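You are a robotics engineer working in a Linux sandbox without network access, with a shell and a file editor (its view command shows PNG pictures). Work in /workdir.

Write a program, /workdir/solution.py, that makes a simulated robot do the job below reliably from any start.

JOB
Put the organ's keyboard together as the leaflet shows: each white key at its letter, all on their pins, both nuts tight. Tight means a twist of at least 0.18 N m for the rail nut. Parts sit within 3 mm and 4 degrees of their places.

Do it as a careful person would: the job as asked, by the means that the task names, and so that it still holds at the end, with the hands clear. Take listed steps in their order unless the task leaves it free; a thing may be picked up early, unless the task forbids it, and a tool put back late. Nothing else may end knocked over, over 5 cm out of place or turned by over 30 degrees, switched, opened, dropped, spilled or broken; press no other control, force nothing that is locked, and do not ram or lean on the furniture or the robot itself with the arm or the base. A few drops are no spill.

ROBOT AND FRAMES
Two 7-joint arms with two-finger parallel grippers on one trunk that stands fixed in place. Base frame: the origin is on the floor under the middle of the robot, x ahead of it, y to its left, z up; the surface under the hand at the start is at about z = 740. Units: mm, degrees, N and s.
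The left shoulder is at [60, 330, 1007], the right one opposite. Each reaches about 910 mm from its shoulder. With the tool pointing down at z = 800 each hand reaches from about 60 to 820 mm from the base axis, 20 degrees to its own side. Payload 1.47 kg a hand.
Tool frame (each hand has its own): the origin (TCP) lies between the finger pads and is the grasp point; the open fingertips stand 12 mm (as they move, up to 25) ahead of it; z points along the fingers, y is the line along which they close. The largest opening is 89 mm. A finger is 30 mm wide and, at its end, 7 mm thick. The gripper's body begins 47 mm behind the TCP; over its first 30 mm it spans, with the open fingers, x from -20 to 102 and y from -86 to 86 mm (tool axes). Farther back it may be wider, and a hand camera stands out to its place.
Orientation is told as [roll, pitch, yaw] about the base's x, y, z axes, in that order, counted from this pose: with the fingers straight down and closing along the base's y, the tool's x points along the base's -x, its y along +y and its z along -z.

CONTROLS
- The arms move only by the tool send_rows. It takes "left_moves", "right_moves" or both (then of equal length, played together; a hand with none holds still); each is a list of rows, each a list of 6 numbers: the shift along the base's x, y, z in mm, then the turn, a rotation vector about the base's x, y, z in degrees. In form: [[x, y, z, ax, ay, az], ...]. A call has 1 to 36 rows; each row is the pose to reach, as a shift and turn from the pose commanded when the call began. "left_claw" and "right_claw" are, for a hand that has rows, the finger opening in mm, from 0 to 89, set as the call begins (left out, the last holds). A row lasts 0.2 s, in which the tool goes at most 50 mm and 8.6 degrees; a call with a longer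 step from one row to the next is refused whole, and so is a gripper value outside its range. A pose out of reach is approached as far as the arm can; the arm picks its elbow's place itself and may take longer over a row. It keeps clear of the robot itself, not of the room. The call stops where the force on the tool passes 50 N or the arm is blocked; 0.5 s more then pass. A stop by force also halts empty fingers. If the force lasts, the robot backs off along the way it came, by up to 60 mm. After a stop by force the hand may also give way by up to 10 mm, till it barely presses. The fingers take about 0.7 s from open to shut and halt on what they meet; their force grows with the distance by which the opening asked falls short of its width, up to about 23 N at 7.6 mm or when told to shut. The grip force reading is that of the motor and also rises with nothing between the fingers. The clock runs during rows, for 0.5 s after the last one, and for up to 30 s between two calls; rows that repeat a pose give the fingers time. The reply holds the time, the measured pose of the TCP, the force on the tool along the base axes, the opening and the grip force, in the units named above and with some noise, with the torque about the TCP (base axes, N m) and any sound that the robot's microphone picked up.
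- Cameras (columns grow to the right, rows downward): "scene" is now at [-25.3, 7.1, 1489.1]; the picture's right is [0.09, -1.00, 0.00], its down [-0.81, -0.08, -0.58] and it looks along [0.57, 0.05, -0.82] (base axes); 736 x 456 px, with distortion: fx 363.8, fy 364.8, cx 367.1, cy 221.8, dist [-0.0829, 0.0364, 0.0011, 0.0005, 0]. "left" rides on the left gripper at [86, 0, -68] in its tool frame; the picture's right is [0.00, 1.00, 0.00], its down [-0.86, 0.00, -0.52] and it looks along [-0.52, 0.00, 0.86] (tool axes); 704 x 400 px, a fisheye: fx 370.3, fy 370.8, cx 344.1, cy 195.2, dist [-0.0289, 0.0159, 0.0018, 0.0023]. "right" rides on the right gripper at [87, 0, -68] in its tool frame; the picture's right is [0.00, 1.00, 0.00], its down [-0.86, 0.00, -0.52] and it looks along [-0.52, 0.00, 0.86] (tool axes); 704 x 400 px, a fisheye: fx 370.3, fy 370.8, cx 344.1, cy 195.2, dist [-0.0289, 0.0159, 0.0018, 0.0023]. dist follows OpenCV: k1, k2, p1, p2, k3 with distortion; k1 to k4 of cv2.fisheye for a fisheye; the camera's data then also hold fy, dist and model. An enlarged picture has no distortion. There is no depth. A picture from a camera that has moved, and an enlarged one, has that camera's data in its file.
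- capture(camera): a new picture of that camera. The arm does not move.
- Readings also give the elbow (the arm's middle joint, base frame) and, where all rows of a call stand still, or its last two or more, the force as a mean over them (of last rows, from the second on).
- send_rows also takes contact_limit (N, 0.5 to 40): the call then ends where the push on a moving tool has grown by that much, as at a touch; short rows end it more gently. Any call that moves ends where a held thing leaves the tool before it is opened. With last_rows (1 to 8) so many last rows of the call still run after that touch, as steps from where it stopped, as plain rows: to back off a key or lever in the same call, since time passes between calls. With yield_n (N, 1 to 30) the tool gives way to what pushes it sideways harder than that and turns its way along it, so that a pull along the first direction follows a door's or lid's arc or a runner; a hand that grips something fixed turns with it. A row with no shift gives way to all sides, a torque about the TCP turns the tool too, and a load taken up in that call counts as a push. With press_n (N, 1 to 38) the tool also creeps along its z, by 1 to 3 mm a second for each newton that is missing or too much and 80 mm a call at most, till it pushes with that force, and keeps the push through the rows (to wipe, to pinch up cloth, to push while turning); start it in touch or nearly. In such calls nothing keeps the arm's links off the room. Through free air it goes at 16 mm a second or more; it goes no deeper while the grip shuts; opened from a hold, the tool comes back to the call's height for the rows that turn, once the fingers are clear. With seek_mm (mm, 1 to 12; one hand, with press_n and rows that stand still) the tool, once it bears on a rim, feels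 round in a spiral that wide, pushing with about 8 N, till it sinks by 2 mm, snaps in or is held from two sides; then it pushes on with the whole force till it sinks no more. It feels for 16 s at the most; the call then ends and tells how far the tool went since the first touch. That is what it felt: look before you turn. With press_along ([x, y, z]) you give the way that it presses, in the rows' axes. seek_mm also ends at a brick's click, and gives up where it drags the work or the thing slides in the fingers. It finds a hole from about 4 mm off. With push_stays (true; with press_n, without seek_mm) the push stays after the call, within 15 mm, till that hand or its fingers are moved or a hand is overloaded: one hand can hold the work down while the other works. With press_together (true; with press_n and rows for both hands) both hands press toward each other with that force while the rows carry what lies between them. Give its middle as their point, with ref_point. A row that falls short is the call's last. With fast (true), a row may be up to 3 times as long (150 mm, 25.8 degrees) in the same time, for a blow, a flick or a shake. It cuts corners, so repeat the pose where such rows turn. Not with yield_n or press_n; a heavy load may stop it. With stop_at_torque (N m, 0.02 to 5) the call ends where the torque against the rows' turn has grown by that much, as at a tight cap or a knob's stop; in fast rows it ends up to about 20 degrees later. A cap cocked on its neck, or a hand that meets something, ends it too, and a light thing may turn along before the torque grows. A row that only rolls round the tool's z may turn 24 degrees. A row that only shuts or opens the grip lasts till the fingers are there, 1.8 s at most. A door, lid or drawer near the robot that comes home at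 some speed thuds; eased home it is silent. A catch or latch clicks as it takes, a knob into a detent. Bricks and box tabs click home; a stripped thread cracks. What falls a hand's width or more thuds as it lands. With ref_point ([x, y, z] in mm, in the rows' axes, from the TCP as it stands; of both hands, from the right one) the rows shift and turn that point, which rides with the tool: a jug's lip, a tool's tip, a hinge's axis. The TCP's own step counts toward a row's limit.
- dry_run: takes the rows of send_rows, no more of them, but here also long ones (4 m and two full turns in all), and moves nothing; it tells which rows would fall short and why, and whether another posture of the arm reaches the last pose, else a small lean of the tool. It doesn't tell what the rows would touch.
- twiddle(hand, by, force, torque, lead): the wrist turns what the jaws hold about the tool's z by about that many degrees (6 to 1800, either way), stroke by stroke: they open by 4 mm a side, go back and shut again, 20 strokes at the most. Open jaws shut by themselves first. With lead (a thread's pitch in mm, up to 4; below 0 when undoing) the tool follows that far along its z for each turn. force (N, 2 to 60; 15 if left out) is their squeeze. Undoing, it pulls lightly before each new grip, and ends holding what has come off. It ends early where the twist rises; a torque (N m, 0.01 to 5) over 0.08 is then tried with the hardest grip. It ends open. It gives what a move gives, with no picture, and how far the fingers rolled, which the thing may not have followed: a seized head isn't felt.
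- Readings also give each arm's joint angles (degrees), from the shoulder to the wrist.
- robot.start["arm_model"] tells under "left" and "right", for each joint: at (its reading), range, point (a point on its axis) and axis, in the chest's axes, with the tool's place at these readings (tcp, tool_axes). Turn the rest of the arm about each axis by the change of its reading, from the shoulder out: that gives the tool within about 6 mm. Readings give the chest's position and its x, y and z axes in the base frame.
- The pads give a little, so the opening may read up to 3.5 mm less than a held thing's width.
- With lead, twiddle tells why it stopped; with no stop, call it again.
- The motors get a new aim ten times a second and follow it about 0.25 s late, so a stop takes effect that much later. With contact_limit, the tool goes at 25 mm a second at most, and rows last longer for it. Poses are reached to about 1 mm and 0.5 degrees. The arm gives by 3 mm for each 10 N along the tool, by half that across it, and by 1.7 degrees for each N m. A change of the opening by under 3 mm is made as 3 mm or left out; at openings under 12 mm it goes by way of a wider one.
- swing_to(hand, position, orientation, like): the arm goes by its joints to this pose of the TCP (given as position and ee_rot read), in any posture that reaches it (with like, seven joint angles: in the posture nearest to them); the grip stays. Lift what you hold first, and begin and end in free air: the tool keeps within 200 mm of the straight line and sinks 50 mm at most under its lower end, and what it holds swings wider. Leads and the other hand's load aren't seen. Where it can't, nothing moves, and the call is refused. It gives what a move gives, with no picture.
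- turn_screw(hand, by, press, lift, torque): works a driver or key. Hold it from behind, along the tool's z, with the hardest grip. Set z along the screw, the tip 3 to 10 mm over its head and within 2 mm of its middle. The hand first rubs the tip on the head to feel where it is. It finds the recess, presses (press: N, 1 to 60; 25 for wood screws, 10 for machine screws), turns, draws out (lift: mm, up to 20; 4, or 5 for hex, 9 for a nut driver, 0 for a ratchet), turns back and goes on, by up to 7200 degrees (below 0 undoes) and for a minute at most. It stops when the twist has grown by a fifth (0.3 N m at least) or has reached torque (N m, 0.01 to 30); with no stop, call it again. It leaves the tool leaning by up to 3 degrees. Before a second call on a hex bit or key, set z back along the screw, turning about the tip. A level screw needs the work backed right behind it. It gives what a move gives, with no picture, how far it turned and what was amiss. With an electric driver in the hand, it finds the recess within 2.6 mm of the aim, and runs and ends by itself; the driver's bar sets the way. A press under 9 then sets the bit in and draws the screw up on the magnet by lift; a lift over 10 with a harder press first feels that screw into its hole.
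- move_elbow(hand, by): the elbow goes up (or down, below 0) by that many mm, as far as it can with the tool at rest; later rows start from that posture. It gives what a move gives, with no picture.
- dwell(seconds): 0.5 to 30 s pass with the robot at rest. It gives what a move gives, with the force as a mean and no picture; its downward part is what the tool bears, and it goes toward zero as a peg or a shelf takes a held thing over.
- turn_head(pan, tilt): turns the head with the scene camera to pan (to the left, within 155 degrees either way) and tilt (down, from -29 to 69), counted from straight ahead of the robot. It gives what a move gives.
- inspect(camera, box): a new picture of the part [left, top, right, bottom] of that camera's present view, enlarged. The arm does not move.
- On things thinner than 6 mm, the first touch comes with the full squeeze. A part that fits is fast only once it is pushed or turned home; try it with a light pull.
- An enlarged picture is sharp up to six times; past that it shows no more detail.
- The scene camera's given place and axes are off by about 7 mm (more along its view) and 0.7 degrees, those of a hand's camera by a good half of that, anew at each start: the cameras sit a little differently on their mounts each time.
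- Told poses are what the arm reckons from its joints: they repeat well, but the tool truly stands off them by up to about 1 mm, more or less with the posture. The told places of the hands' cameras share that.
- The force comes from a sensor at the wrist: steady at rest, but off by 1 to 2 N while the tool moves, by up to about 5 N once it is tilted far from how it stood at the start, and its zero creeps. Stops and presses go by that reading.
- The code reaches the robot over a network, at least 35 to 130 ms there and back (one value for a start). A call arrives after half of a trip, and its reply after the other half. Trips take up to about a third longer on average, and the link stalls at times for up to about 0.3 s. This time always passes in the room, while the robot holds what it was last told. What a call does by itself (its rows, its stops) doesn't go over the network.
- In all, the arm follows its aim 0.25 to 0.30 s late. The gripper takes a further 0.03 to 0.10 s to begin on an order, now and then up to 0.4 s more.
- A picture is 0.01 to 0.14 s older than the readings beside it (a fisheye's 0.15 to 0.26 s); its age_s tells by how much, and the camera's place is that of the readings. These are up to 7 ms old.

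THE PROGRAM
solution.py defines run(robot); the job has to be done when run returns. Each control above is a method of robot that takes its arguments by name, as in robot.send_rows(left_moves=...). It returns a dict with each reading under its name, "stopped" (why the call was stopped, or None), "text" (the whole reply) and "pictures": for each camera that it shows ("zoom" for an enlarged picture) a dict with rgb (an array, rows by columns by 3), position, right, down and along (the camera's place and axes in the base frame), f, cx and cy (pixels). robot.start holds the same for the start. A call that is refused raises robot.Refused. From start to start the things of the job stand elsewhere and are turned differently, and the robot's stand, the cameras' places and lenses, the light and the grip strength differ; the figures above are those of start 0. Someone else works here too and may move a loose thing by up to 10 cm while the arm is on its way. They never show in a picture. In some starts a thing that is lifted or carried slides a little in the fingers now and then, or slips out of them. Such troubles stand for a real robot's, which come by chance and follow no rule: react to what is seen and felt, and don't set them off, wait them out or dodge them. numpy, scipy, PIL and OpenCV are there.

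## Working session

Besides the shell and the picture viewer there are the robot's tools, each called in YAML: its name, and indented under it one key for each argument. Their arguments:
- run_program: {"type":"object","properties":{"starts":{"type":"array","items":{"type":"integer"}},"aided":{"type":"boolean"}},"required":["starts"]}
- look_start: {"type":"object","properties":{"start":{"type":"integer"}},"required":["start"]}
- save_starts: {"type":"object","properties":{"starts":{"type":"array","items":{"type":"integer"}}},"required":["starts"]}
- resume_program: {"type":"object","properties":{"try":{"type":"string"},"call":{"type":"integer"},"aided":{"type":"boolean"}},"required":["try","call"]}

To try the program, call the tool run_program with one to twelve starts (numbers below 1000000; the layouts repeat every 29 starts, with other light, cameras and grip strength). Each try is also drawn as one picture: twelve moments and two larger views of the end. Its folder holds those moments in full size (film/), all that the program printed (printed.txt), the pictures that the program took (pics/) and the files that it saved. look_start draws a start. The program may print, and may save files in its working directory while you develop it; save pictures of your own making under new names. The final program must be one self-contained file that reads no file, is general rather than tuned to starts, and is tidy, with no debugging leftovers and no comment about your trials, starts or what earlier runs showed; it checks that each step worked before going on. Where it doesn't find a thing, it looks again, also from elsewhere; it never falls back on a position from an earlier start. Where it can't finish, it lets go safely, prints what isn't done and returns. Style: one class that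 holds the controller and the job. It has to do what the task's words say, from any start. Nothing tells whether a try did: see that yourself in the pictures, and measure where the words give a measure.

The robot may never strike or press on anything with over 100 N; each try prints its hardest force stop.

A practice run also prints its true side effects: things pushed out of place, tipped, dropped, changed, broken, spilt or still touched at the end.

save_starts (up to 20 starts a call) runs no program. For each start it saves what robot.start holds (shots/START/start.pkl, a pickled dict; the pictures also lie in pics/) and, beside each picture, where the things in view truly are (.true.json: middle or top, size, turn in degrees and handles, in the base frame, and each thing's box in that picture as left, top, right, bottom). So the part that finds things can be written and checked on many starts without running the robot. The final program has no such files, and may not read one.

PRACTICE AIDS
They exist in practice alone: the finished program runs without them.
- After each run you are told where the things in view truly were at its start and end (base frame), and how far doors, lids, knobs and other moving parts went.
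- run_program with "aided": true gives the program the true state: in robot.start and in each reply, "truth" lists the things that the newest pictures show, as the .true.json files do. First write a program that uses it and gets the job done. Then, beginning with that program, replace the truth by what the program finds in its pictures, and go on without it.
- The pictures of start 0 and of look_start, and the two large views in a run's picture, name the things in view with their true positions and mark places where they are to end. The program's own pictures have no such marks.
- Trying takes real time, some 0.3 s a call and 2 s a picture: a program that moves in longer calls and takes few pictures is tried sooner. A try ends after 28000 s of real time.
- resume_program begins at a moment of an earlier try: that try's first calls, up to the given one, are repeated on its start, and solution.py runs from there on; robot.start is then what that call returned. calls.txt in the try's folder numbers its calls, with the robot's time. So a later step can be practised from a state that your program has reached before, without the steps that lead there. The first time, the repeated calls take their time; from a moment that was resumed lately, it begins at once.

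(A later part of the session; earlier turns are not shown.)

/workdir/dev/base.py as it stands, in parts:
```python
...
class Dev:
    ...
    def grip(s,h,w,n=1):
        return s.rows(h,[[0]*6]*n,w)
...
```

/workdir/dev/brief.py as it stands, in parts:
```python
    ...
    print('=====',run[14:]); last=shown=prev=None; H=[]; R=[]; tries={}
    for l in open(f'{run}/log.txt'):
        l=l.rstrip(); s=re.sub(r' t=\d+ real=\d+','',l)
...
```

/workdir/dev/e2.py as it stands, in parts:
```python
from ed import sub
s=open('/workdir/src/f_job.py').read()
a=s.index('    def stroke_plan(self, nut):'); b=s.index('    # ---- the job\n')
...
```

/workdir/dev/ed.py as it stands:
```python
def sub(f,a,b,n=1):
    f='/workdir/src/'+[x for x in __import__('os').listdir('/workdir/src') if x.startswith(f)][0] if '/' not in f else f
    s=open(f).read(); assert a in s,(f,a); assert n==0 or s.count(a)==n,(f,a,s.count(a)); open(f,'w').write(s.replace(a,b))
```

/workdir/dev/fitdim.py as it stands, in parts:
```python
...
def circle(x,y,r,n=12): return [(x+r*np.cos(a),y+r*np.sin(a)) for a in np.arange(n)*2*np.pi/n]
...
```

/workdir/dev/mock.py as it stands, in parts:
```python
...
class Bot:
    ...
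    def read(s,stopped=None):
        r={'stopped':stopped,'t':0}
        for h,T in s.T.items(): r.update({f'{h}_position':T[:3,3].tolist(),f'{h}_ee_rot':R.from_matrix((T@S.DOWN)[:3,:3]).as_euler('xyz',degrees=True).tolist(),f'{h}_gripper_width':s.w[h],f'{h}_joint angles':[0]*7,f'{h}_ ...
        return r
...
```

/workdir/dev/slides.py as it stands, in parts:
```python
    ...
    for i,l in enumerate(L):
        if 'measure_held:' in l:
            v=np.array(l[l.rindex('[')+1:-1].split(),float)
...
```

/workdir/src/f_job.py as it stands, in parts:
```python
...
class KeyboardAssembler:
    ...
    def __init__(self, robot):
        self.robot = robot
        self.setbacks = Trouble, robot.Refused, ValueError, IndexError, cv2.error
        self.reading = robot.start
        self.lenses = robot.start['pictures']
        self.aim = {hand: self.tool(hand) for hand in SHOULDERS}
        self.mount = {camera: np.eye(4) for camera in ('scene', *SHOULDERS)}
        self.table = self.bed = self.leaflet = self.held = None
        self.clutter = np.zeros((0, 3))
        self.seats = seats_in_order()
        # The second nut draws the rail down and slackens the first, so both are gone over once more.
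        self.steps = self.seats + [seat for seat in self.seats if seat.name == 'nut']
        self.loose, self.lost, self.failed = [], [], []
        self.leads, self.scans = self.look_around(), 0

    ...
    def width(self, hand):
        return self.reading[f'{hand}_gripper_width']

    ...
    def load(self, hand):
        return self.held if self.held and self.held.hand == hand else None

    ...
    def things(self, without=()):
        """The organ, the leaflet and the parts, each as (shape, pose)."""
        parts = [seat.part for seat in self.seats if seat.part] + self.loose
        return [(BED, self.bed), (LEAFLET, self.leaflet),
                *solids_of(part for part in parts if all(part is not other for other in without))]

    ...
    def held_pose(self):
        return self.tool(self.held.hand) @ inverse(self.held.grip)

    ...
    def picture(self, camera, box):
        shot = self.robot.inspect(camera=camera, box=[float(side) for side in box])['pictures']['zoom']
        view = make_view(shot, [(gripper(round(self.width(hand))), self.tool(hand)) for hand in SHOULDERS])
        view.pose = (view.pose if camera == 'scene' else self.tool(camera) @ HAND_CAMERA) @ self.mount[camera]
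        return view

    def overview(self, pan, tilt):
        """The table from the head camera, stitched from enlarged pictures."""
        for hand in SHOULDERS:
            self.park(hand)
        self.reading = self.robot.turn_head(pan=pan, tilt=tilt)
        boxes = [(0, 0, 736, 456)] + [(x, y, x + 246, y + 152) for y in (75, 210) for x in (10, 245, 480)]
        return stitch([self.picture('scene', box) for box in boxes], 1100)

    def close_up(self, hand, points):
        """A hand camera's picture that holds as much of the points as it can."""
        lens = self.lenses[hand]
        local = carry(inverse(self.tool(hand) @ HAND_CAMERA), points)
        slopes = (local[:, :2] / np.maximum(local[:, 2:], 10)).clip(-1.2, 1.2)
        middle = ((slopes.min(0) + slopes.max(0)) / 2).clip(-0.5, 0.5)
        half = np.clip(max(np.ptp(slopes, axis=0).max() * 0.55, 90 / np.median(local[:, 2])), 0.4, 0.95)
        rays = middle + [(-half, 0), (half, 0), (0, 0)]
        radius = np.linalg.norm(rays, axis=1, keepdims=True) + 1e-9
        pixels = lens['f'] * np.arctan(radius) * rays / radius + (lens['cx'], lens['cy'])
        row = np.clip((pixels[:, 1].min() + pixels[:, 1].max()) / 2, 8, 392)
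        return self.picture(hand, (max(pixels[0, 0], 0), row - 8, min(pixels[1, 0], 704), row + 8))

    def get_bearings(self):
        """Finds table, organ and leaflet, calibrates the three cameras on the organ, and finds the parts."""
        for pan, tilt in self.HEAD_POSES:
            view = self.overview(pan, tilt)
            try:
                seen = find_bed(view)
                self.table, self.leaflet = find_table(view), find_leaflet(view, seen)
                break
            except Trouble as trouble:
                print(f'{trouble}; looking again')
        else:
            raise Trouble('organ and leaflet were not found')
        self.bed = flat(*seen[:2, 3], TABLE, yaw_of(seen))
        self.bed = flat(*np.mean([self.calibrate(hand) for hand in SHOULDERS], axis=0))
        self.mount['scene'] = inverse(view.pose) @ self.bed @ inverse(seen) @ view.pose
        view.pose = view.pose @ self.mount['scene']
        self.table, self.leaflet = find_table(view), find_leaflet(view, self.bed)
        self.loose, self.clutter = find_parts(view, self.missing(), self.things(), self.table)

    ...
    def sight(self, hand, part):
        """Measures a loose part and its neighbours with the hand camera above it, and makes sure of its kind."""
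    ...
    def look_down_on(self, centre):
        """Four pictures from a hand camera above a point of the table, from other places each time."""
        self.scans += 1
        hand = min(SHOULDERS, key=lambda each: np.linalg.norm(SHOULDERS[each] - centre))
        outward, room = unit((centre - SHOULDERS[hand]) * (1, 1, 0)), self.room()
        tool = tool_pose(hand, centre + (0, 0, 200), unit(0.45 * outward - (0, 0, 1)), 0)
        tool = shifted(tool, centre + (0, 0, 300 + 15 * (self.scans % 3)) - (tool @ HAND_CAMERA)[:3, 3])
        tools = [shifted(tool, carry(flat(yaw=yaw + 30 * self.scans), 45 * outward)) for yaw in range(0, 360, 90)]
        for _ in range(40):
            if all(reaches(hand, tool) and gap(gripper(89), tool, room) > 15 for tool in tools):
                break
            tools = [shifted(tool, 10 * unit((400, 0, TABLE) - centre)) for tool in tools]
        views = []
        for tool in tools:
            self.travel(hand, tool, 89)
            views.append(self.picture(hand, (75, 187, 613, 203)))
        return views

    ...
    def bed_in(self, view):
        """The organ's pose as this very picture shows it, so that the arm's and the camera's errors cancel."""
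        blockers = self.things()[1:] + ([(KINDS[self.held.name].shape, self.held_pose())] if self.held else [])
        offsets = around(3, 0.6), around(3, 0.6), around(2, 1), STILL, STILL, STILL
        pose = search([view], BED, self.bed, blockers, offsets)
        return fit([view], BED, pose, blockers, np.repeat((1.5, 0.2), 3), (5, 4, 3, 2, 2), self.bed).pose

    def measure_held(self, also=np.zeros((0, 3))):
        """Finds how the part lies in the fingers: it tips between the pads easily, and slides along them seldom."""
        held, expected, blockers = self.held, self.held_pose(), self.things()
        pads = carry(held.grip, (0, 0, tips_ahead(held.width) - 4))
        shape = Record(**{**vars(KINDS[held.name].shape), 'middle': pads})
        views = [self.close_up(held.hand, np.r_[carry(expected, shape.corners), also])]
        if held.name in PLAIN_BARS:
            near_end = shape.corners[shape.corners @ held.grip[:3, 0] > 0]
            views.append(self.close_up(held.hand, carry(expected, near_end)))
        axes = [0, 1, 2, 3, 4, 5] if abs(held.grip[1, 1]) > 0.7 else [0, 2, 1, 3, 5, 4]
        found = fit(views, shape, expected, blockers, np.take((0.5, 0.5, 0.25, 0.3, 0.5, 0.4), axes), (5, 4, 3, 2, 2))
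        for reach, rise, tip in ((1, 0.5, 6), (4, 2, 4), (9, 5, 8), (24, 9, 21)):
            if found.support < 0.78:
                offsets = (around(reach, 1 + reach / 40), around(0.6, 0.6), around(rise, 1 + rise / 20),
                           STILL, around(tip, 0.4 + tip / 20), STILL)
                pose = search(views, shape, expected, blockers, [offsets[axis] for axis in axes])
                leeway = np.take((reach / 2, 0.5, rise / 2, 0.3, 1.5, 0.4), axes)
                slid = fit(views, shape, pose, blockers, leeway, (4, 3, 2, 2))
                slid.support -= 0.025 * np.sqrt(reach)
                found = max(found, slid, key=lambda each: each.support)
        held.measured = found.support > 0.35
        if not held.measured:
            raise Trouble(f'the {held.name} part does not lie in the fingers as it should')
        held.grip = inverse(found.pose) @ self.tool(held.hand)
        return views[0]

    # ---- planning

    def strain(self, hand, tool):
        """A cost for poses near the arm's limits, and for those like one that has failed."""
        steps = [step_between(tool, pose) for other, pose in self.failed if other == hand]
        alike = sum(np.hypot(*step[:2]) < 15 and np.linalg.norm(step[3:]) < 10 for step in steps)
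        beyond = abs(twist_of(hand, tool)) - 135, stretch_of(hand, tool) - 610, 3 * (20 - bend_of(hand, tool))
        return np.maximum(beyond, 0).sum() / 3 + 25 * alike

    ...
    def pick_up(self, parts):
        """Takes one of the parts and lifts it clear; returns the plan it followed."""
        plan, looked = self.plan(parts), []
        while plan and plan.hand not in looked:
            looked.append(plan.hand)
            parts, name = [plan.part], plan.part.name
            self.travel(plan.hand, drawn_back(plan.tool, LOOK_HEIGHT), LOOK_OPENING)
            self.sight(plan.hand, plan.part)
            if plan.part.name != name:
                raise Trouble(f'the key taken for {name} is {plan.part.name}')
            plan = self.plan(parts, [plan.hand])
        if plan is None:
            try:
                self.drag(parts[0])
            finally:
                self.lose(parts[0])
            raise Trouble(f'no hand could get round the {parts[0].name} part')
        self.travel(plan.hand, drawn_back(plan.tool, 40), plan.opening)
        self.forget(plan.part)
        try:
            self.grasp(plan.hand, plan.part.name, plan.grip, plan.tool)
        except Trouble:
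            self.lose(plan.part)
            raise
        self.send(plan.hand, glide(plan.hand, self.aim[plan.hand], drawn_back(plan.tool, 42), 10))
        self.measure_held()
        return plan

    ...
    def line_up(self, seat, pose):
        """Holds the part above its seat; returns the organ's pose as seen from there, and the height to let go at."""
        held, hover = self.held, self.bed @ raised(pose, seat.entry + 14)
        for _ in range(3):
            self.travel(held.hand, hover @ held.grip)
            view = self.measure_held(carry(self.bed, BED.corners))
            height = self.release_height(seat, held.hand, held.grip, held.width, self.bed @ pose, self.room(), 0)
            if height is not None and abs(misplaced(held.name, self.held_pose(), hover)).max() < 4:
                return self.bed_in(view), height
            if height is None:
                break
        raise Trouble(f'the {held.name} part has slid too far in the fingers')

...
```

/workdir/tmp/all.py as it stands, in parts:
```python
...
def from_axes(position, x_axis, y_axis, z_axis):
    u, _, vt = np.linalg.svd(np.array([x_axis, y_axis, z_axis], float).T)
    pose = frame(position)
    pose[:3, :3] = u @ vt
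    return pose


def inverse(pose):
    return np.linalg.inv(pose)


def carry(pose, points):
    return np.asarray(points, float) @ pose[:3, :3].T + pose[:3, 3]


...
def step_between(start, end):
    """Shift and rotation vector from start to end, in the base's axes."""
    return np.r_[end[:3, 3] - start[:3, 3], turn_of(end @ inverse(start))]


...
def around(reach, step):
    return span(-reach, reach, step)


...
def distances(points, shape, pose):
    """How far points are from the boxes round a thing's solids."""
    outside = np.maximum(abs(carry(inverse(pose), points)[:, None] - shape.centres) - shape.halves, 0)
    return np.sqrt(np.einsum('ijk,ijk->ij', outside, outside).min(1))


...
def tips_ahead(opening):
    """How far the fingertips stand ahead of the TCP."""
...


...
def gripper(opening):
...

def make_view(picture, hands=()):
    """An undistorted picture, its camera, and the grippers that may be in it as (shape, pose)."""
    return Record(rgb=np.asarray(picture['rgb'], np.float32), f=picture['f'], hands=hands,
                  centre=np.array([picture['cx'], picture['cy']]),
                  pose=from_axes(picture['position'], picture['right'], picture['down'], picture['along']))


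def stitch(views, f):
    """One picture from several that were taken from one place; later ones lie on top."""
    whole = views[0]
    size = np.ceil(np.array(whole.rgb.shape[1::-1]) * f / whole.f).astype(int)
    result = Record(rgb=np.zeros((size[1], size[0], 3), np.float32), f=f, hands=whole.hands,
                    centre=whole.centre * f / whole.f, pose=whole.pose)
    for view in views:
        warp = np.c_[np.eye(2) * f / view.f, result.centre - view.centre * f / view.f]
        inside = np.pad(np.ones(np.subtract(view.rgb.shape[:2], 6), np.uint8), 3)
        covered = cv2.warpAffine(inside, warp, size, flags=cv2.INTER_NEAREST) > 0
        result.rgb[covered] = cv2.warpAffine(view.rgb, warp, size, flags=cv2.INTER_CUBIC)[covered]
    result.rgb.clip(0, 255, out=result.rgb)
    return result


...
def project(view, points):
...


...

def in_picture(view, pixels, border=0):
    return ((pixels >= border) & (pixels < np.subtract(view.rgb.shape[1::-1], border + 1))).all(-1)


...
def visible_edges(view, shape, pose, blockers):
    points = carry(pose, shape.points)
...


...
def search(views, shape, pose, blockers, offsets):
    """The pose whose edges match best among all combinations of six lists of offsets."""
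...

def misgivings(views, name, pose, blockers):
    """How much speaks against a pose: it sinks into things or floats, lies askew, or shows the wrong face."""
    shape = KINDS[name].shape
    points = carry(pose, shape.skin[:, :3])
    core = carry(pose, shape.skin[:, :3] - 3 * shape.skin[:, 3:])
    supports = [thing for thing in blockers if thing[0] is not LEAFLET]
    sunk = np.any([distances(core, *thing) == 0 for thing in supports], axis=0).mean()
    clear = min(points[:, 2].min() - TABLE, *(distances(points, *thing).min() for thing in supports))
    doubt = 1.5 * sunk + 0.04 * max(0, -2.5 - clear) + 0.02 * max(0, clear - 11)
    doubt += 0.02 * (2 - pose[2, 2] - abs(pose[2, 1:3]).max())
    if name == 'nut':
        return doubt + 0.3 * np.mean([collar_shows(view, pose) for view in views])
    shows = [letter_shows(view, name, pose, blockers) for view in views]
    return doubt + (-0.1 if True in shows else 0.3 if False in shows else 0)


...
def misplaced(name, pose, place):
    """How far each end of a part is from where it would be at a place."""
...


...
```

```bash
cd /workdir/dev && python3 - <<'E'
from ed import sub
sub('c_','''def make_view(picture, hands=()):
    """An undistorted picture, its camera, and the grippers that may be in it as (shape, pose)."""
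    return Record(rgb=np.asarray(picture['rgb'], np.float32), f=picture['f'], hands=hands,
                  centre=np.array([picture['cx'], picture['cy']]),
                  pose=from_axes(picture['position'], picture['right'], picture['down'], picture['along']))
''','''def make_view(picture, hands=(), fisheye=None):
    """An enlarged picture, its camera, and the grippers that may be in it as (shape, pose).

    A fisheye's enlargement is padded to a square; all that lies outside the camera's own frame is left out.
    """
    view = Record(rgb=np.asarray(picture['rgb'], np.float32), f=picture['f'], hands=hands, fisheye=fisheye,
                  centre=np.array([picture['cx'], picture['cy']]),
                  pose=from_axes(picture['position'], picture['right'], picture['down'], picture['along']))
    if fisheye:
        outside = ~in_picture(view, np.indices(view.rgb.shape[1::-1]).T)
        nearest_inside = ndimage.distance_transform_edt(outside, return_distances=False, return_indices=True)
        view.rgb = view.rgb[tuple(nearest_inside)]
    return view
''')
sub('c_',"f=f, hands=whole.hands,\n","f=f, hands=whole.hands, fisheye=None,\n")
sub('c_','''def in_picture(view, pixels, border=0):
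    return ((pixels >= border) & (pixels < np.subtract(view.rgb.shape[1::-1], border + 1))).all(-1)
''','''def fisheye_pixels(lens, slopes):
    """Where rays of these slopes fall in a fisheye's own picture."""
    radius = np.linalg.norm(slopes, axis=-1, keepdims=True) + 1e-9
    angle = np.arctan(radius)
    bent = angle * np.polyval([*lens['dist'][::-1], 1], angle ** 2)
    return slopes * bent / radius * (lens['f'], lens['fy']) + (lens['cx'], lens['cy'])


def in_picture(view, pixels, border=0):
    def within(rgb, spots):
        return ((spots >= border) & (spots <= np.subtract(rgb.shape[1::-1], border + 1))).all(-1)

    lens, inside = view.fisheye, within(view.rgb, pixels)
    return inside & within(lens['rgb'], fisheye_pixels(lens, (pixels - view.centre) / view.f)) if lens else inside
''')
sub('f_','''        view = make_view(shot, [(gripper(round(self.width(hand))), self.tool(hand)) for hand in SHOULDERS])
''','''        hands = [(gripper(round(self.width(hand))), self.tool(hand)) for hand in SHOULDERS]
        view = make_view(shot, hands, None if camera == 'scene' else self.lenses[camera])
''')
s=open('/workdir/src/f_job.py').read()
a=s.index('    def close_up('); b=s.index('    def get_bearings')
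s=s[:a]+'''    def close_up(self, hand, points):
        """The middle of a hand camera's picture, enlarged, and as wide as the points need."""
        local = carry(inverse(self.tool(hand) @ HAND_CAMERA), points)
        columns = fisheye_pixels(self.lenses[hand], local[:, :2] / np.maximum(local[:, 2:], 10))[:, 0]
        left, right = np.clip((columns.min() - 15, columns.max() + 15), (80, 530), (160, 610))
        return self.picture(hand, (left, 0, right, 400))

'''+s[b:]
a=s.index('    def measure_held('); b=s.index('    # ---- planning')
s=s[:a]+'''    def measure_held(self, also=np.zeros((0, 3))):
        """Finds how the part lies in the fingers: it tips between the pads easily, and slides along them seldom.

        Only the few edges across a plain bar tell of a slide, so they count several times.
        """
        held, expected, blockers = self.held, self.held_pose(), self.things()
        shape = Record(**vars(KINDS[held.name].shape))
        shape.middle = carry(held.grip, (0, 0, tips_ahead(held.width) - 4))
        counts = np.where((held.name in PLAIN_BARS) & (abs(shape.directions[:, 0]) < 0.7), 3, 1)
        shape.points, shape.directions = shape.points.repeat(counts, 0), shape.directions.repeat(counts, 0)
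        view = self.close_up(held.hand, np.r_[carry(expected, shape.corners), also])
        axes = [0, 1, 2, 3, 4, 5] if abs(held.grip[1, 1]) > 0.7 else [0, 2, 1, 3, 5, 4]
        found = fit([view], shape, expected, blockers, np.take((0.5, 0.5, 0.25, 0.3, 0.5, 0.4), axes), (5, 4, 3, 2, 2))
        for reach, rise, tip in ((1, 0.5, 6), (4, 2, 4), (9, 5, 8), (24, 9, 21)):
            if found.support < 0.78:
                offsets = (around(reach, 1 + reach / 40), around(0.6, 0.6), around(rise, 1 + rise / 20),
                           STILL, around(tip, 0.4 + tip / 20), STILL)
                pose = search([view], shape, expected, blockers, [offsets[axis] for axis in axes])
                leeway = np.take((reach / 2, 0.5, rise / 2, 0.3, 1.5, 0.4), axes)
                slid = fit([view], shape, pose, blockers, leeway, (4, 3, 2, 2))
                slid.support -= 0.025 * np.sqrt(reach)
                found = max(found, slid, key=lambda each: each.support)
        held.measured = found.support > 0.35
        if not held.measured:
            raise Trouble(f'the {held.name} part does not lie in the fingers as it should')
        held.grip = inverse(found.pose) @ self.tool(held.hand)
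        return view

'''+s[b:]
open('/workdir/src/f_job.py','w').write(s)
sub('f_',"views.append(self.picture(hand, (75, 187, 613, 203)))","views.append(self.picture(hand, (95, 0, 595, 400)))")
E
cat > /workdir/dev/fov.py <<'E'
"old code on whole squares against new code on the frame only, on recorded views"
import sys,pickle,glob,types,copy,re,numpy as np,cv2
np.set_printoptions(precision=1,suppress=True,linewidth=200)
def source(d):
    m=types.ModuleType('S'); exec(compile(''.join(open(f).read() for f in sorted(glob.glob(d+'/*.py'))),d,'exec'),m.__dict__); return m
O,N=source('/workdir/keep/src_050'),source('/workdir/src')
def view(M,v,lens):
    pic=dict(rgb=cv2.imdecode(v['jpg'],1),f=v['f'],cx=v['centre'][0],cy=v['centre'][1],position=v['pose'][:3,3],right=v['pose'][:3,0],down=v['pose'][:3,1],along=v['pose'][:3,2])
    hands=[(M.gripper(round(w)),p) for w,p in v['hands']]
    return M.make_view(pic,hands,dict(lens,rgb=np.zeros((400,704,3)))) if M is N else M.make_view(pic,hands)
def job(M,d,views):
    j=M.KeyboardAssembler.__new__(M.KeyboardAssembler); j.__dict__.update(copy.deepcopy(d['state']))
    it=iter(views); j.close_up=lambda *a:next(it); return j
def records(run):
    fs=sorted(glob.glob(f'{run}/view_*.pkl')); skip=False
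    for k,f in enumerate(fs):
        if skip: skip=False; continue
        d=pickle.load(open(f,'rb')); st=d['state']; raw=d['views']
        if st['held'] and st['held'].name in O.PLAIN_BARS: raw=raw+pickle.load(open(fs[k+1],'rb'))['views']; skip=True
        yield f,d,raw
E
cat > /workdir/dev/fov1.py <<'E'
from fov import *
import collections
R=collections.defaultdict(list)
for run in sys.argv[1:]:
  for f,d,raw in records(run):
    st=d['state']; h=d['hand']; lens=st['lenses'][h]
    vo=[view(O,v,lens) for v in raw]; vn=[view(N,raw[0],lens)]
    jo,jn=job(O,d,vo),job(N,d,vn); tag=f[-22:-4]
    if st['held']:
        n=st['held'].name; kind='white' if n in O.WHITE_KEYS else n
        try: jo.measure_held()
        except RuntimeError: continue
        try: jn.measure_held()
        except RuntimeError: print(tag,n,'NOT MEASURED'); continue
        e=O.misplaced(n,jn.held_pose(),jo.held_pose()); ax=jo.held_pose()[:3,:3]; e=e@ax
        R[kind].append(abs(e).max(0))
        if (abs(e).max(0)>(0.8,0.5,1.8)).any(): print(tag,n,'grip',st['held'].grip[:3,3],'camera',st['held'].grip[0,0].round(),'diff',e.ravel())
        c=O.carry(O.inverse(st['bed']),jo.held_pose()[:3,3])
        if -200<c[0]<20 and abs(c[1])<125 and c[2]>55:
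            bo,bn=jo.bed_in(vo[0]),jn.bed_in(vn[0]); P=O.carry(O.inverse(bo)@jo.held_pose(),O.KINDS[n].shape.corners)*(1,1,0)+(0,0,40)
            e=abs(O.carry(bo,P)-O.carry(bn,P)).max(0); R['bed '+kind].append(e)
            if (e>(0.6,0.5,1.2)).any(): print(tag,'bed',n,e)
    elif st['loose']:
        tool=jo.tool(h); tip=O.carry(tool,(0,0,20))-(0,0,70)
        k=min(range(len(jo.loose)),key=lambda k:O.distances(tip[None],O.KINDS[jo.loose[k].name].shape,jo.loose[k].pose)[0])
        if O.distances(tip[None],O.KINDS[jo.loose[k].name].shape,jo.loose[k].pose)[0]>15: continue
        po,pn=jo.loose[k],jn.loose[k]; out=[]
        for j,p in((jo,po),(jn,pn)):
            try: j.sight(h,p); out.append(p.name)
            except RuntimeError: out.append('lost')
        if out[0]!=out[1]: print(tag,'sight',out)
        elif out[0]!='lost':
            e=abs(O.misplaced(po.name,pn.pose,po.pose)@po.pose[:3,:3]).max(0); R['sight '+('white' if po.name in O.WHITE_KEYS else po.name)].append(e)
            if (e>(1,0.6,1.5)).any(): print(tag,'sight',po.name,e)
np.set_printoptions(precision=2)
for k,v in sorted(R.items()): print(k,len(v),'median',np.median(v,0),'90%',np.percentile(v,90,0),'max',np.max(v,0))
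E
cd /workdir/dev && (time python3 fov1.py ../runs/048_start52 ../runs/048_start1095 ../runs/048_start70 > /tmp/a.txt 2>&1 & python3 fov1.py ../runs/048_start59 ../runs/048_start67 ../runs/048_start50 > /tmp/b.txt 2>&1; wait); cat /tmp/a.txt /tmp/b.txt
```

```text
_start52/view_0044 bed C [0.5 1.  0.7]
_start52/view_0333 sight black [0.8 0.1 1.7]
_start52/view_0344 black grip [-97.5   0.3  46.1] camera 1.0 diff [ 0.9 -0.1  3.3  0.9  0.   0.4]
_start52/view_0405 sight strip [2.1 1.5 1.6]
_start52/view_0414 bed strip [3.9 1.4 1.5]
_start52/view_0441 rail grip [-105.     0.    28.8] camera -1.0 diff [ 0.5  1.3 -4.3  0.5 -0.1 -0.7]
_start52/view_0444 rail grip [-104.7   -0.1   28.2] camera -1.0 diff [-0.6 -0.1 15.3 -0.2 -0.  -0.1]
_start52/view_0447 rail grip [-105.3   -0.2   28.8] camera -1.0 diff [-1.2  0.1 13.6 -0.9 -0.1  0.9]
_start52/view_0455 rail grip [-105.8   -0.2   29.4] camera -1.0 diff [-0.8 -0.3 12.6 -0.6 -0.   1.1]
tart1095/view_0048 bed C [0.3 0.5 0.7]
tart1095/view_0341 black grip [-100.5    0.1   46.7] camera 1.0 diff [ 0.3 -0.1  5.   0.3  0.1  1.8]
tart1095/view_0418 sight strip [2.4 0.  1.8]
tart1095/view_0423 strip grip [ 0.  0. 39.] camera -1.0 diff [ 0.9  0.  -0.1  0.9  0.  -0.7]
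tart1095/view_0426 strip grip [ 0.8  0.  38.6] camera -1.0 diff [ 9.2 -0.1  1.1  9.2  0.1 -0.6]
tart1095/view_0430 strip grip [-0.1  0.3 34.8] camera -1.0 diff [ 1.9  0.5  6.5  2.  -0.1 -0.9]
tart1095/view_0438 sight strip [1.4 0.  1.1]
tart1095/view_0443 strip grip [ 0.  0. 39.] camera -1.0 diff [-1.2 -0.  -1.3 -1.2  0.   0.2]
tart1095/view_0530 rail grip [-0.  21.9  5.8] camera 1.0 diff [ 2.6 -0.8  0.   2.6  1.4 -0.1]
tart1095/view_0542 rail grip [75.  -0.  28.8] camera 1.0 diff [ 0.1 -0.1  0.5  0.2 -0.3 -4.4]
tart1095/view_0558 sight rail [0.1 1.5 0.2]
tart1095/view_0563 rail grip [-106.6    0.    29.4] camera 1.0 diff [-0.2  0.2  2.7 -0.2 -0.  -0.7]
_start70/view_0044 C grip [-142.    -4.7   35.8] camera 1.0 diff [ 0.   0.  -3.1  0.   0.   0.3]
_start70/view_0084 sight D [1.9 3.4 0.2]
_start70/view_0089 D grip [-80.  -20.8   9.2] camera 1.0 diff [ 1.6 -2.9  0.1  1.6 -0.1 -0. ]
_start70/view_0091 D grip [-78.9 -21.9   8.6] camera 1.0 diff [ 1.4 -2.3 -0.3  1.4 -0.1  0.1]
_start70/view_0110 sight D [1.7 0.  0.2]
_start70/view_0115 D grip [-80.  -20.8   9.2] camera 1.0 diff [ 2.2  1.2  0.1  2.2 -1.1 -0. ]
_start70/view_0117 D grip [-79.1 -21.5   8.9] camera 1.0 diff [ 0.  -0.6 -0.   0.   0.2  0. ]
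_start70/view_0117 bed D [0.1 1.2 0.7]
_start70/view_0436 black grip [-88.1  -0.8  45.6] camera 1.0 diff [ 3.3  0.1  7.1  3.4 -0.1  1.8]
_start70/view_0487 black grip [ 2.  -0.  34.9] camera 1.0 diff [ 0.1 -0.2  0.7  0.2  0.7 -1.9]
_start70/view_0562 sight strip [1.5 0.  1.1]
_start70/view_0594 rail grip [105.   -0.   28.8] camera 1.0 diff [-0.3  0.  -0.9  0.2 -0.2 14.8]
_start70/view_0597 rail grip [104.7  -0.2  27.9] camera 1.0 diff [-0.9  0.  -1.5 -0.6 -0.  12. ]
_start70/view_0607 rail grip [104.6  -0.3  28. ] camera 1.0 diff [ 1.8 -0.2  2.   1.9  0.3 -4.5]
bed black 18 median [0.11 0.06 0.09] 90% [0.18 0.13 0.28] max [0.25 0.3  0.36]
bed nut 14 median [0. 0. 0.] 90% [0.1  0.05 0.31] max [0.1  0.1  0.41]
bed rail 5 median [0.06 0.05 0.17] 90% [0.07 0.06 0.2 ] max [0.07 0.06 0.22]
bed strip 4 median [0.29 0.47 0.23] 90% [2.85 1.1  1.13] max [3.94 1.37 1.46]
bed white 30 median [0.09 0.1  0.21] 90% [0.27 0.5  0.72] max [0.47 1.17 1.03]
black 56 median [0. 0. 0.] 90% [0.15 0.09 0.71] max [3.38 0.66 7.09]
nut 28 median [0. 0. 0.] 90% [0. 0. 0.] max [0. 0. 0.]
rail 16 median [0.39 0.17 3.51] 90% [ 1.54  0.85 14.17] max [ 2.64  1.44 15.32]
sight black 22 median [0. 0. 0.] 90% [0.18 0.06 0.52] max [0.94 0.07 1.73]
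sight nut 10 median [0. 0. 0.] 90% [0. 0. 0.] max [0. 0. 0.]
sight rail 7 median [0.04 0.05 0.05] 90% [0.19 0.83 0.45] max [0.37 1.52 0.82]
sight strip 4 median [1.79 0.03 1.33] 90% [2.31 1.05 1.72] max [2.41 1.49 1.78]
sight white 29 median [0.04 0.01 0.14] 90% [0.42 0.06 0.57] max [1.9  3.37 0.85]
strip 12 median [0.08 0.04 0.76] 90% [1.94 0.15 1.27] max [9.22 0.48 6.52]
white 86 median [0.06 0.01 0.21] 90% [0.19 0.1  0.8 ] max [2.21 2.92 3.13]
_start59/view_0296 sight black [1.9 0.  2.7]
_start59/view_0336 black grip [-98.4   0.2  46.1] camera 1.0 diff [ 0.6 -0.2  7.9  0.9  0.  -0.3]
_start59/view_0370 sight strip [1.4 0.  1.1]
_start59/view_0375 strip grip [ 0.  0. 39.] camera -1.0 diff [-0.5  0.  -1.  -0.5  0.   1.9]
_start59/view_0378 bed strip [0.4 0.6 0.3]
_start59/view_0403 rail grip [-30.2   0.   31.6] camera 1.0 diff [-0.1  0.1  0.9 -0.  -0.1 -3.9]
_start67/view_0155 F grip [-139.7   -5.4   36.8] camera 1.0 diff [-0.3 -0.1 -2.8 -0.3  0.1 -0.1]
_start67/view_0361 sight black [1.9 0.  3.4]
_start67/view_0382 sight black [0.7 0.  1.6]
_start67/view_0387 black grip [-89.6   0.   46.4] camera 1.0 diff [ 1.3 -0.   5.7  1.8 -0.1 -4.3]
_start67/view_0426 black grip [-82.5 -24.7  14.5] camera 1.0 diff [-0.8 -1.5 -0.1 -0.8  0.   0. ]
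_start67/view_0535 rail grip [26.6  0.  29.4] camera -1.0 diff [ 1.   0.1  1.3  1.  -0.1 -1. ]
_start50/view_0044 C grip [-92.    0.   35.5] camera 1.0 diff [ 1.2  0.9 -7.5  1.6 -0.6  4.7]
_start50/view_0048 bed C [0.1 1.  0.2]
_start50/view_0083 D grip [-80.   -0.   35.5] camera 1.0 diff [ 1.  -0.1  2.9  1.   0.4 -2. ]
_start50/view_0085 D grip [-80.1  -0.5  35.3] camera 1.0 diff [ 0.1 -0.   0.3  0.1  0.1 -1.8]
_start50/view_0436 strip grip [ 0.  0. 39.] camera -1.0 diff [-0.1 -0.7 10.   0.9  0.6 -9.9]
_start50/view_0440 bed strip [0.4 0.7 0.2]
_start50/view_0484 rail grip [-30.2   0.   31.6] camera 1.0 diff [ 0.3 -0.2  3.   0.4  0.4 -5.5]
_start50/view_0489 rail grip [-29.3  -0.3  29. ] camera 1.0 diff [ 2.8 -0.   0.8  2.9  0.2 -3.7]
_start50/view_0497 rail grip [-29.6  -0.2  29. ] camera 1.0 diff [-0.1 -0.  -2.3 -0.1  0.1  1.7]
_start50/view_0621 bed nut [0.2 1.8 1.6]
bed black 15 median [0.15 0.06 0.14] 90% [0.23 0.12 0.33] max [0.24 0.17 0.56]
bed nut 14 median [0.   0.01 0.01] 90% [0.15 0.11 0.8 ] max [0.18 1.84 1.64]
bed rail 3 median [0.17 0.06 0.18] 90% [0.31 0.14 0.34] max [0.34 0.16 0.38]
bed strip 3 median [0.37 0.55 0.3 ] 90% [0.39 0.68 0.5 ] max [0.4  0.72 0.55]
bed white 25 median [0.11 0.15 0.24] 90% [0.31 0.34 0.86] max [0.39 1.04 1.03]
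black 51 median [0. 0. 0.] 90% [0.45 0.09 0.83] max [1.76 1.48 7.88]
nut 26 median [0. 0. 0.] 90% [0. 0. 0.] max [0. 0. 0.]
rail 9 median [0.07 0.12 1.31] 90% [1.35 0.23 4.22] max [2.86 0.41 5.51]
sight black 21 median [0. 0. 0.] 90% [0.71 0.04 1.64] max [1.89 0.11 3.37]
sight nut 9 median [0. 0. 0.] 90% [0. 0. 0.] max [0. 0. 0.]
sight rail 4 median [0.31 0.05 0.61] 90% [0.5  0.18 0.79] max [0.51 0.22 0.82]
sight strip 3 median [0.77 0.01 0.59] 90% [1.31 0.02 1.03] max [1.45 0.02 1.14]
sight white 27 median [0.09 0.01 0.22] 90% [0.24 0.02 0.58] max [0.35 0.09 1.09]
strip 9 median [0.11 0.02 0.38] 90% [0.6  0.21 3.54] max [ 0.85  0.72 10.03]
white 78 median [0.08 0.01 0.24] 90% [0.17 0.09 0.64] max [1.6  0.95 7.51]
real	4m54.288s
user	4m38.992s
sys	0m10.304s
```

```bash
cd /workdir/dev && cat > fov2.py <<'E'
from fov import *
def show(run,tag):
    for f,d,raw in records(f'../runs/{run}'):
        if f.endswith(tag+'.pkl'): break
    st=d['state']; lens=st['lenses'][d['hand']]
    vo=[view(O,v,lens) for v in raw]; vn=[view(N,raw[0],lens)]
    jo,jn=job(O,d,vo),job(N,d,vn); n=st['held'].name
    log=[]; old=N.fit
    def fit(*a,**k):
        r=old(*a,**k); log.append(f'{r.support:.2f}'); return r
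    N.fit=fit; jo.measure_held(); jn.measure_held(); N.fit=old
    im=np.ascontiguousarray((255*(vn[0].rgb/255)**.6).astype(np.uint8)[...,::-1]); s=O.KINDS[n].shape
    for j,col in((jo,(0,255,0)),(jn,(0,0,255))):
        for u in N.project(vn[0],O.carry(j.held_pose(),N.visible_edges(vn[0],s,j.held_pose(),j.things())[0])): cv2.circle(im,(int(u[0]+.5),int(u[1]+.5)),1,col,-1)
    print(run,tag,n,round(vn[0].f),log,O.step_between(O.inverse(jo.held.grip),O.inverse(jn.held.grip)))
    c=int(vn[0].centre[0]); c=min(max(c,150),554)
    return im[:,c-150:c+150]
cv2.imwrite('/tmp/c.png',np.hstack([show(*a.split(':')) for a in sys.argv[1:]]))
E
python3 fov2.py 048_start52:0444 048_start70:0594 048_start50:0484 048_start50:0436 048_start59:0336 048_start50:0044
```

```text
048_start52 0444 rail 475 ['0.62', '0.72', '0.73', '0.73', '0.73'] [-0.1 -0.1 -7.6  0.  -3.5  0. ]
048_start70 0594 rail 673 ['0.49', '0.62', '0.71', '0.62', '0.63'] [-0.4  0.1 -7.  -0.  -3.6 -0. ]
048_start50 0484 rail 364 ['0.65', '0.80', '0.78', '0.75', '0.72'] [-0.  -0.1  1.4 -0.   1.9  0.1]
048_start50 0436 strip 362 ['0.35', '0.48', '0.44', '0.43', '0.51'] [-1.4 -0.1 -0.1 -0.  -5.2  0.3]
048_start59 0336 black 403 ['0.55', '0.66', '0.71', '0.46', '0.35'] [ 1.7  0.2 -7.2 -0.   3.9  0.1]
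048_start50 0044 C 428 ['0.67', '0.71', '0.65', '0.71', '0.71'] [ 1.3 -0.9  6.7 -0.  -4.1 -0.5]
```

View /tmp/c.png

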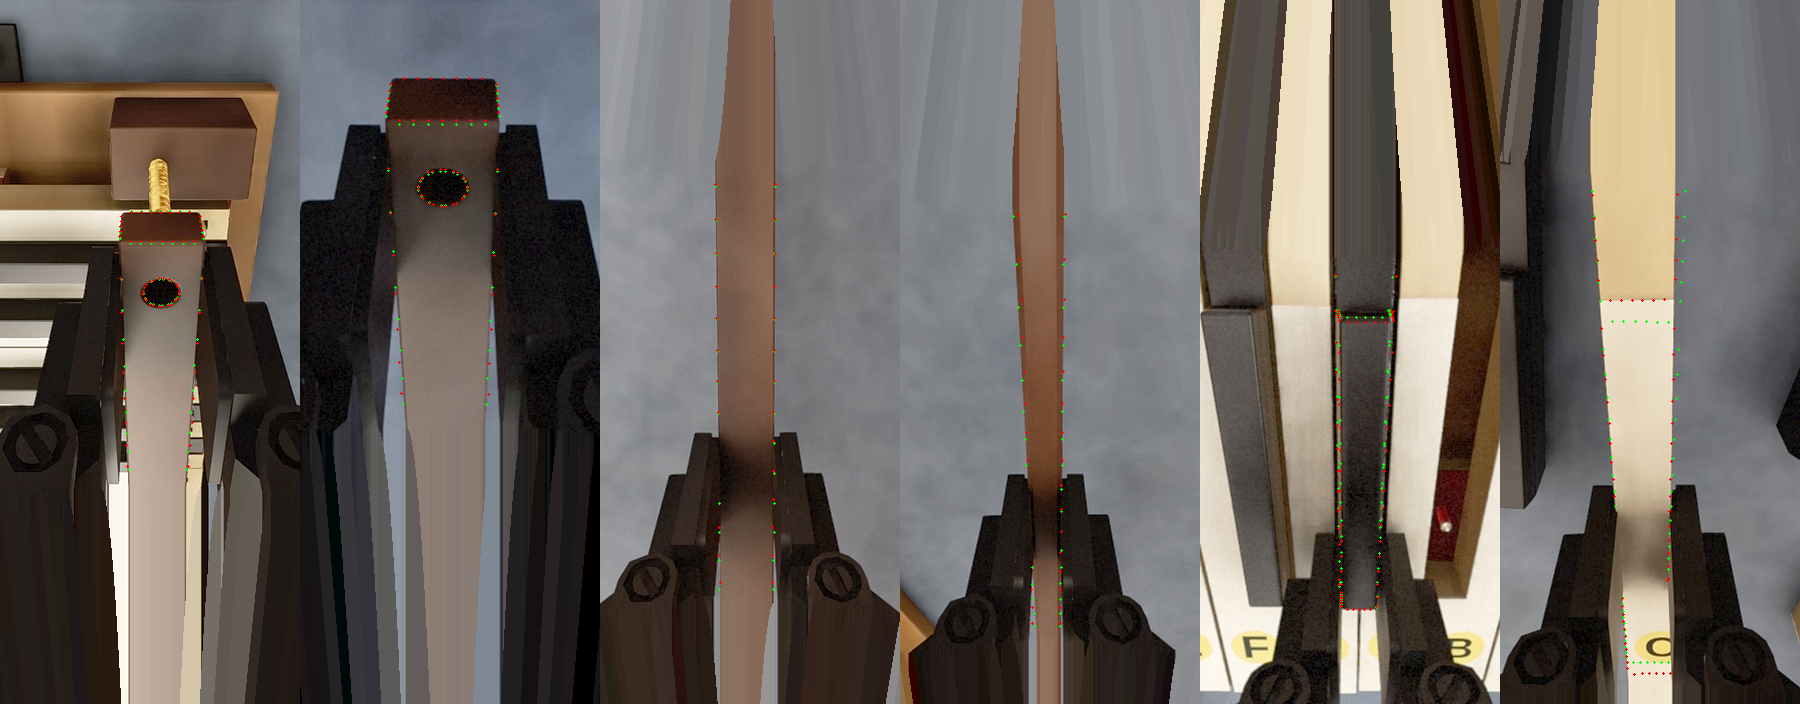

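```bash
cd /workdir/dev && free -g | head -2; ls -d ../runs/0[234]*/ | while read d; do [ -n "$(ls $d | grep -m1 '^view_')" ] && echo -n "${d:8:3} "; done | tr ' ' '\n' | uniq -c | tr '\n' ' '; cat > fov3.py <<'E'
"cache of held-part views with the old code's result"
from fov import *
import random
part=int(sys.argv[1]); out=[]; random.seed(part)
for run in [r for r in sorted(glob.glob('../runs/0[234]*')) if int(r[8:11])>=28 and glob.glob(r+'/view_*')][part::2]:
    big=set()
    try: L=open(run+'/log.txt').read().split('\n')
    except OSError: continue
    for l in L:
        if 'measure_held:' in l:
            v=np.array(re.findall(r'-?\d+\.?\d*',l.split('measure_held:')[1]),float)
            if abs(v[0])>1.5 or abs(v[2])>3 or abs(v[4])>1.8: c=int(l[1:].split()[0]); big|={c,c-1}
    try:
      for f,d,raw in records(run):
        st=d['state']; H=st['held']
        if not H or H.name=='nut': continue
        far=H.name=='black' and H.grip[0,3]<-80
        if not (int(f[-8:-4]) in big or random.random()<(0.3 if far or H.name in O.PLAIN_BARS else 0.05)): continue
        lens=st['lenses'][d['hand']]; jo=job(O,d,[view(O,v,lens) for v in raw])
        try: jo.measure_held()
        except Exception: continue
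        out.append((f,jo.held_pose()))
    except Exception as e: print(run,repr(e))
pickle.dump(out,open(f'/tmp/held{part}.pkl','wb')); print(len(out))
E
(timeout 570 python3 fov3.py 0 & timeout 570 python3 fov3.py 1; wait)
```

```text
               total        used        free      shared  buff/cache   available
Mem:               3           0           3           0           0           3
      6 020       2 021       4 022       1 025       4 026       2 027       6 028       6 029       1 031       8 032      12 033       1 034      10 035       3 037       1 038       1 039       1 040       1 041       1 042       1 044       1 045       1 046       6 048       1 049 186
176
```

```bash
cd /workdir/dev && python3 - <<'E'
from ed import sub
s=open('/workdir/src/f_job.py').read()
a=s.index('    def measure_held('); b=s.index('    # ---- planning')
s=s[:a]+'''    def side_view(self, bed):
        """The head camera's picture of the organ, placed so that it shows the organ at the pose given."""
        lens = self.lenses['scene']
        x, y, depth = carry(inverse(self.head) @ bed, (-85, 0, 50))
        middle = lens['f'] * np.array([x, y]) / depth + (lens['cx'], lens['cy'])
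        view = self.picture('scene', (*middle - (70, 43), *middle + (70, 43)))
        view.pose = bed @ inverse(self.bed_in(view)) @ view.pose
        return view

    def measure_held(self, bed=None):
        """Finds how the part lies in the fingers. A plain bar over the organ is also looked at from the side."""
        held, expected = self.held, self.held_pose()
        views = [self.close_up(held.hand, carry(expected, KINDS[held.name].shape.corners))]
        if bed is not None and held.name in PLAIN_BARS:
            views.append(self.side_view(bed))
        found = fit_held(views, held, expected, self.things())
        held.measured = found.support > 0.35
        if not held.measured:
            raise Trouble(f'the {held.name} part does not lie in the fingers as it should')
        held.grip = inverse(found.pose) @ self.tool(held.hand)

'''+s[b:]
open('/workdir/src/f_job.py','w').write(s)
sub('f_','''            view = self.measure_held(carry(self.bed, BED.corners))
''','''            bed = self.bed_in(self.close_up(held.hand, carry(self.bed, BED.corners)))
            self.measure_held(bed)
''')
sub('f_',"return self.bed_in(view), height","return bed, height")
sub('f_','''            self.measure_held()
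            if misplaced(name''','''            self.measure_held(bed)
            if misplaced(name''')
sub('f_',"self.table = self.bed = self.leaflet = self.held = None","self.table = self.bed = self.leaflet = self.held = self.head = None")
sub('f_','''        return stitch([self.picture('scene', box) for box in boxes], 1100)
''','''        view = stitch([self.picture('scene', box) for box in boxes], 1100)
        self.head = view.pose
        return view
''')
sub('d_s','''def misgivings(''','''def fit_held(views, held, expected, blockers):
    """Fits a part in the fingers: it tips between the pads easily, and slides along them seldom.

    The few edges across a bar tell most about that, so they count several times.
    """
    shape = Record(**vars(KINDS[held.name].shape))
    shape.middle = carry(held.grip, (0, 0, tips_ahead(held.width) - 4))
    counts = np.where((held.name != 'nut') & (abs(shape.directions[:, 1]) > 0.7), ACROSS, 1)
    shape.points, shape.directions = shape.points.repeat(counts, 0), shape.directions.repeat(counts, 0)
    axes = [0, 1, 2, 3, 4, 5] if abs(held.grip[1, 1]) > 0.7 else [0, 2, 1, 3, 5, 4]
    found = fit(views, shape, expected, blockers, np.take((0.5, 0.5, 0.25, 0.3, 0.5, 0.4), axes), (5, 4, 3, 2, 2))
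    for reach, rise, tip in ((1, 0.5, 6), (4, 2, 4), (9, 5, 8), (24, 9, 21)):
        if found.support < 0.78:
            offsets = (around(reach, 1 + reach / 40), around(0.6, 0.6), around(rise, 1 + rise / 20),
                       STILL, around(tip, 0.4 + tip / 20), STILL)
            pose = search(views, shape, expected, blockers, [offsets[axis] for axis in axes])
            leeway = np.take((reach / 2, 0.5, rise / 2, 0.3, 1.5, 0.4), axes)
            slid = fit(views, shape, pose, blockers, leeway, (4, 3, 2, 2))
            slid.support -= 0.025 * np.sqrt(reach)
            found = max(found, slid, key=lambda each: each.support)
    return found


def misgivings(''')
E
cat > fov4.py <<'E'
"all hypotheses of fit_held for the cached views, for several weights of the cross edges"
from fov import *
part=int(sys.argv[1]); out=[]; old=N.fit; log=[]
def fit(*a,**k):
    r=old(*a,**k); log.append((r.pose,r.support)); r=N.Record(**vars(r)); r.support=0; return r
N.fit=fit
for f,ref in pickle.load(open(f'/tmp/held{part}.pkl','rb')):
    d=pickle.load(open(f,'rb')); st=d['state']; v=view(N,d['views'][0],st['lenses'][d['hand']]); j=job(N,d,[]); H={}
    for w in (1,3):
        N.ACROSS=w; log.clear(); N.fit_held([v],j.held,j.held_pose(),j.things()); H[w]=list(log)
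    out.append(dict(f=f,name=j.held.name,side=j.held.side,ref=ref,prior=j.held_pose(),H=H,grip=j.held.grip))
pickle.dump(out,open(f'/tmp/hyp{part}.pkl','wb'))
E
(time timeout 570 python3 fov4.py 0 & timeout 570 python3 fov4.py 1; wait)
cat > fov5.py <<'E'
from fov import *
D=[x for p in (0,1) for x in pickle.load(open(f'/tmp/hyp{p}.pkl','rb'))]
def err(x,p,q): return abs(N.misplaced(x['name'],p,q)).max()
def pick(x,w,stop,c1,c2):
    H=x['H'][w]; best=H[0]
    for (p,s),reach in zip(H[1:],(1,4,9,24)):
        if best[1]<stop:
            s=s-c1*np.sqrt(reach)-c2*np.sqrt(err(x,p,x['prior']))
            if s>best[1]: best=(p,s)
    return best
if __name__=='__main__':
  for kind,names in(('white',N.WHITE_KEYS),('black',['black']),('bars',N.PLAIN_BARS)):
    X=[x for x in D if x['name'] in names and x['side']==0]; moved=np.array([err(x,x['ref'],x['prior'])>3 for x in X]); print(kind,len(X),'moved',moved.sum())
    for w in (1,3):
      for c1,c2 in((.025,0),(.025,.02),(.015,.04),(.01,.06),(.025,.06)):
        e=np.array([err(x,pick(x,w,.78,c1,c2)[0],x['ref']) for x in X])
        print('  ',w,c1,c2,'still >2,>4:',(e[~moved]>2).sum(),(e[~moved]>4).sum(),' moved >2,>4:',(e[moved]>2).sum(),(e[moved]>4).sum())
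E
python3 fov5.py
```

```text
white 107 moved 30
   1 0.025 0 still >2,>4: 5 0  moved >2,>4: 3 2
   1 0.025 0.02 still >2,>4: 4 0  moved >2,>4: 2 1
   1 0.015 0.04 still >2,>4: 3 0  moved >2,>4: 2 1
   1 0.01 0.06 still >2,>4: 3 0  moved >2,>4: 2 1
   1 0.025 0.06 still >2,>4: 4 0  moved >2,>4: 3 1
   3 0.025 0 still >2,>4: 5 1  moved >2,>4: 4 2
   3 0.025 0.02 still >2,>4: 4 0  moved >2,>4: 4 2
   3 0.015 0.04 still >2,>4: 3 0  moved >2,>4: 3 1
   3 0.01 0.06 still >2,>4: 3 0  moved >2,>4: 2 1
   3 0.025 0.06 still >2,>4: 3 0  moved >2,>4: 2 1
black 116 moved 28
   1 0.025 0 still >2,>4: 10 7  moved >2,>4: 11 5
   1 0.025 0.02 still >2,>4: 9 3  moved >2,>4: 21 12
   1 0.015 0.04 still >2,>4: 8 2  moved >2,>4: 24 13
   1 0.01 0.06 still >2,>4: 6 1  moved >2,>4: 26 14
   1 0.025 0.06 still >2,>4: 8 1  moved >2,>4: 27 16
   3 0.025 0 still >2,>4: 14 6  moved >2,>4: 17 7
   3 0.025 0.02 still >2,>4: 9 2  moved >2,>4: 18 9
   3 0.015 0.04 still >2,>4: 7 1  moved >2,>4: 19 9
   3 0.01 0.06 still >2,>4: 5 0  moved >2,>4: 20 11
   3 0.025 0.06 still >2,>4: 5 0  moved >2,>4: 23 13
bars 128 moved 35
   1 0.025 0 still >2,>4: 24 9  moved >2,>4: 28 17
   1 0.025 0.02 still >2,>4: 17 7  moved >2,>4: 27 15
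   1 0.015 0.04 still >2,>4: 17 6  moved >2,>4: 30 18
   1 0.01 0.06 still >2,>4: 14 4  moved >2,>4: 33 22
   1 0.025 0.06 still >2,>4: 10 3  moved >2,>4: 33 23
   3 0.025 0 still >2,>4: 29 12  moved >2,>4: 29 20
   3 0.025 0.02 still >2,>4: 23 9  moved >2,>4: 30 19
   3 0.015 0.04 still >2,>4: 21 7  moved >2,>4: 31 21
   3 0.01 0.06 still >2,>4: 19 6  moved >2,>4: 33 21
   3 0.025 0.06 still >2,>4: 19 5  moved >2,>4: 35 24
real	4m36.353s
user	4m17.143s
sys	0m12.039s
```

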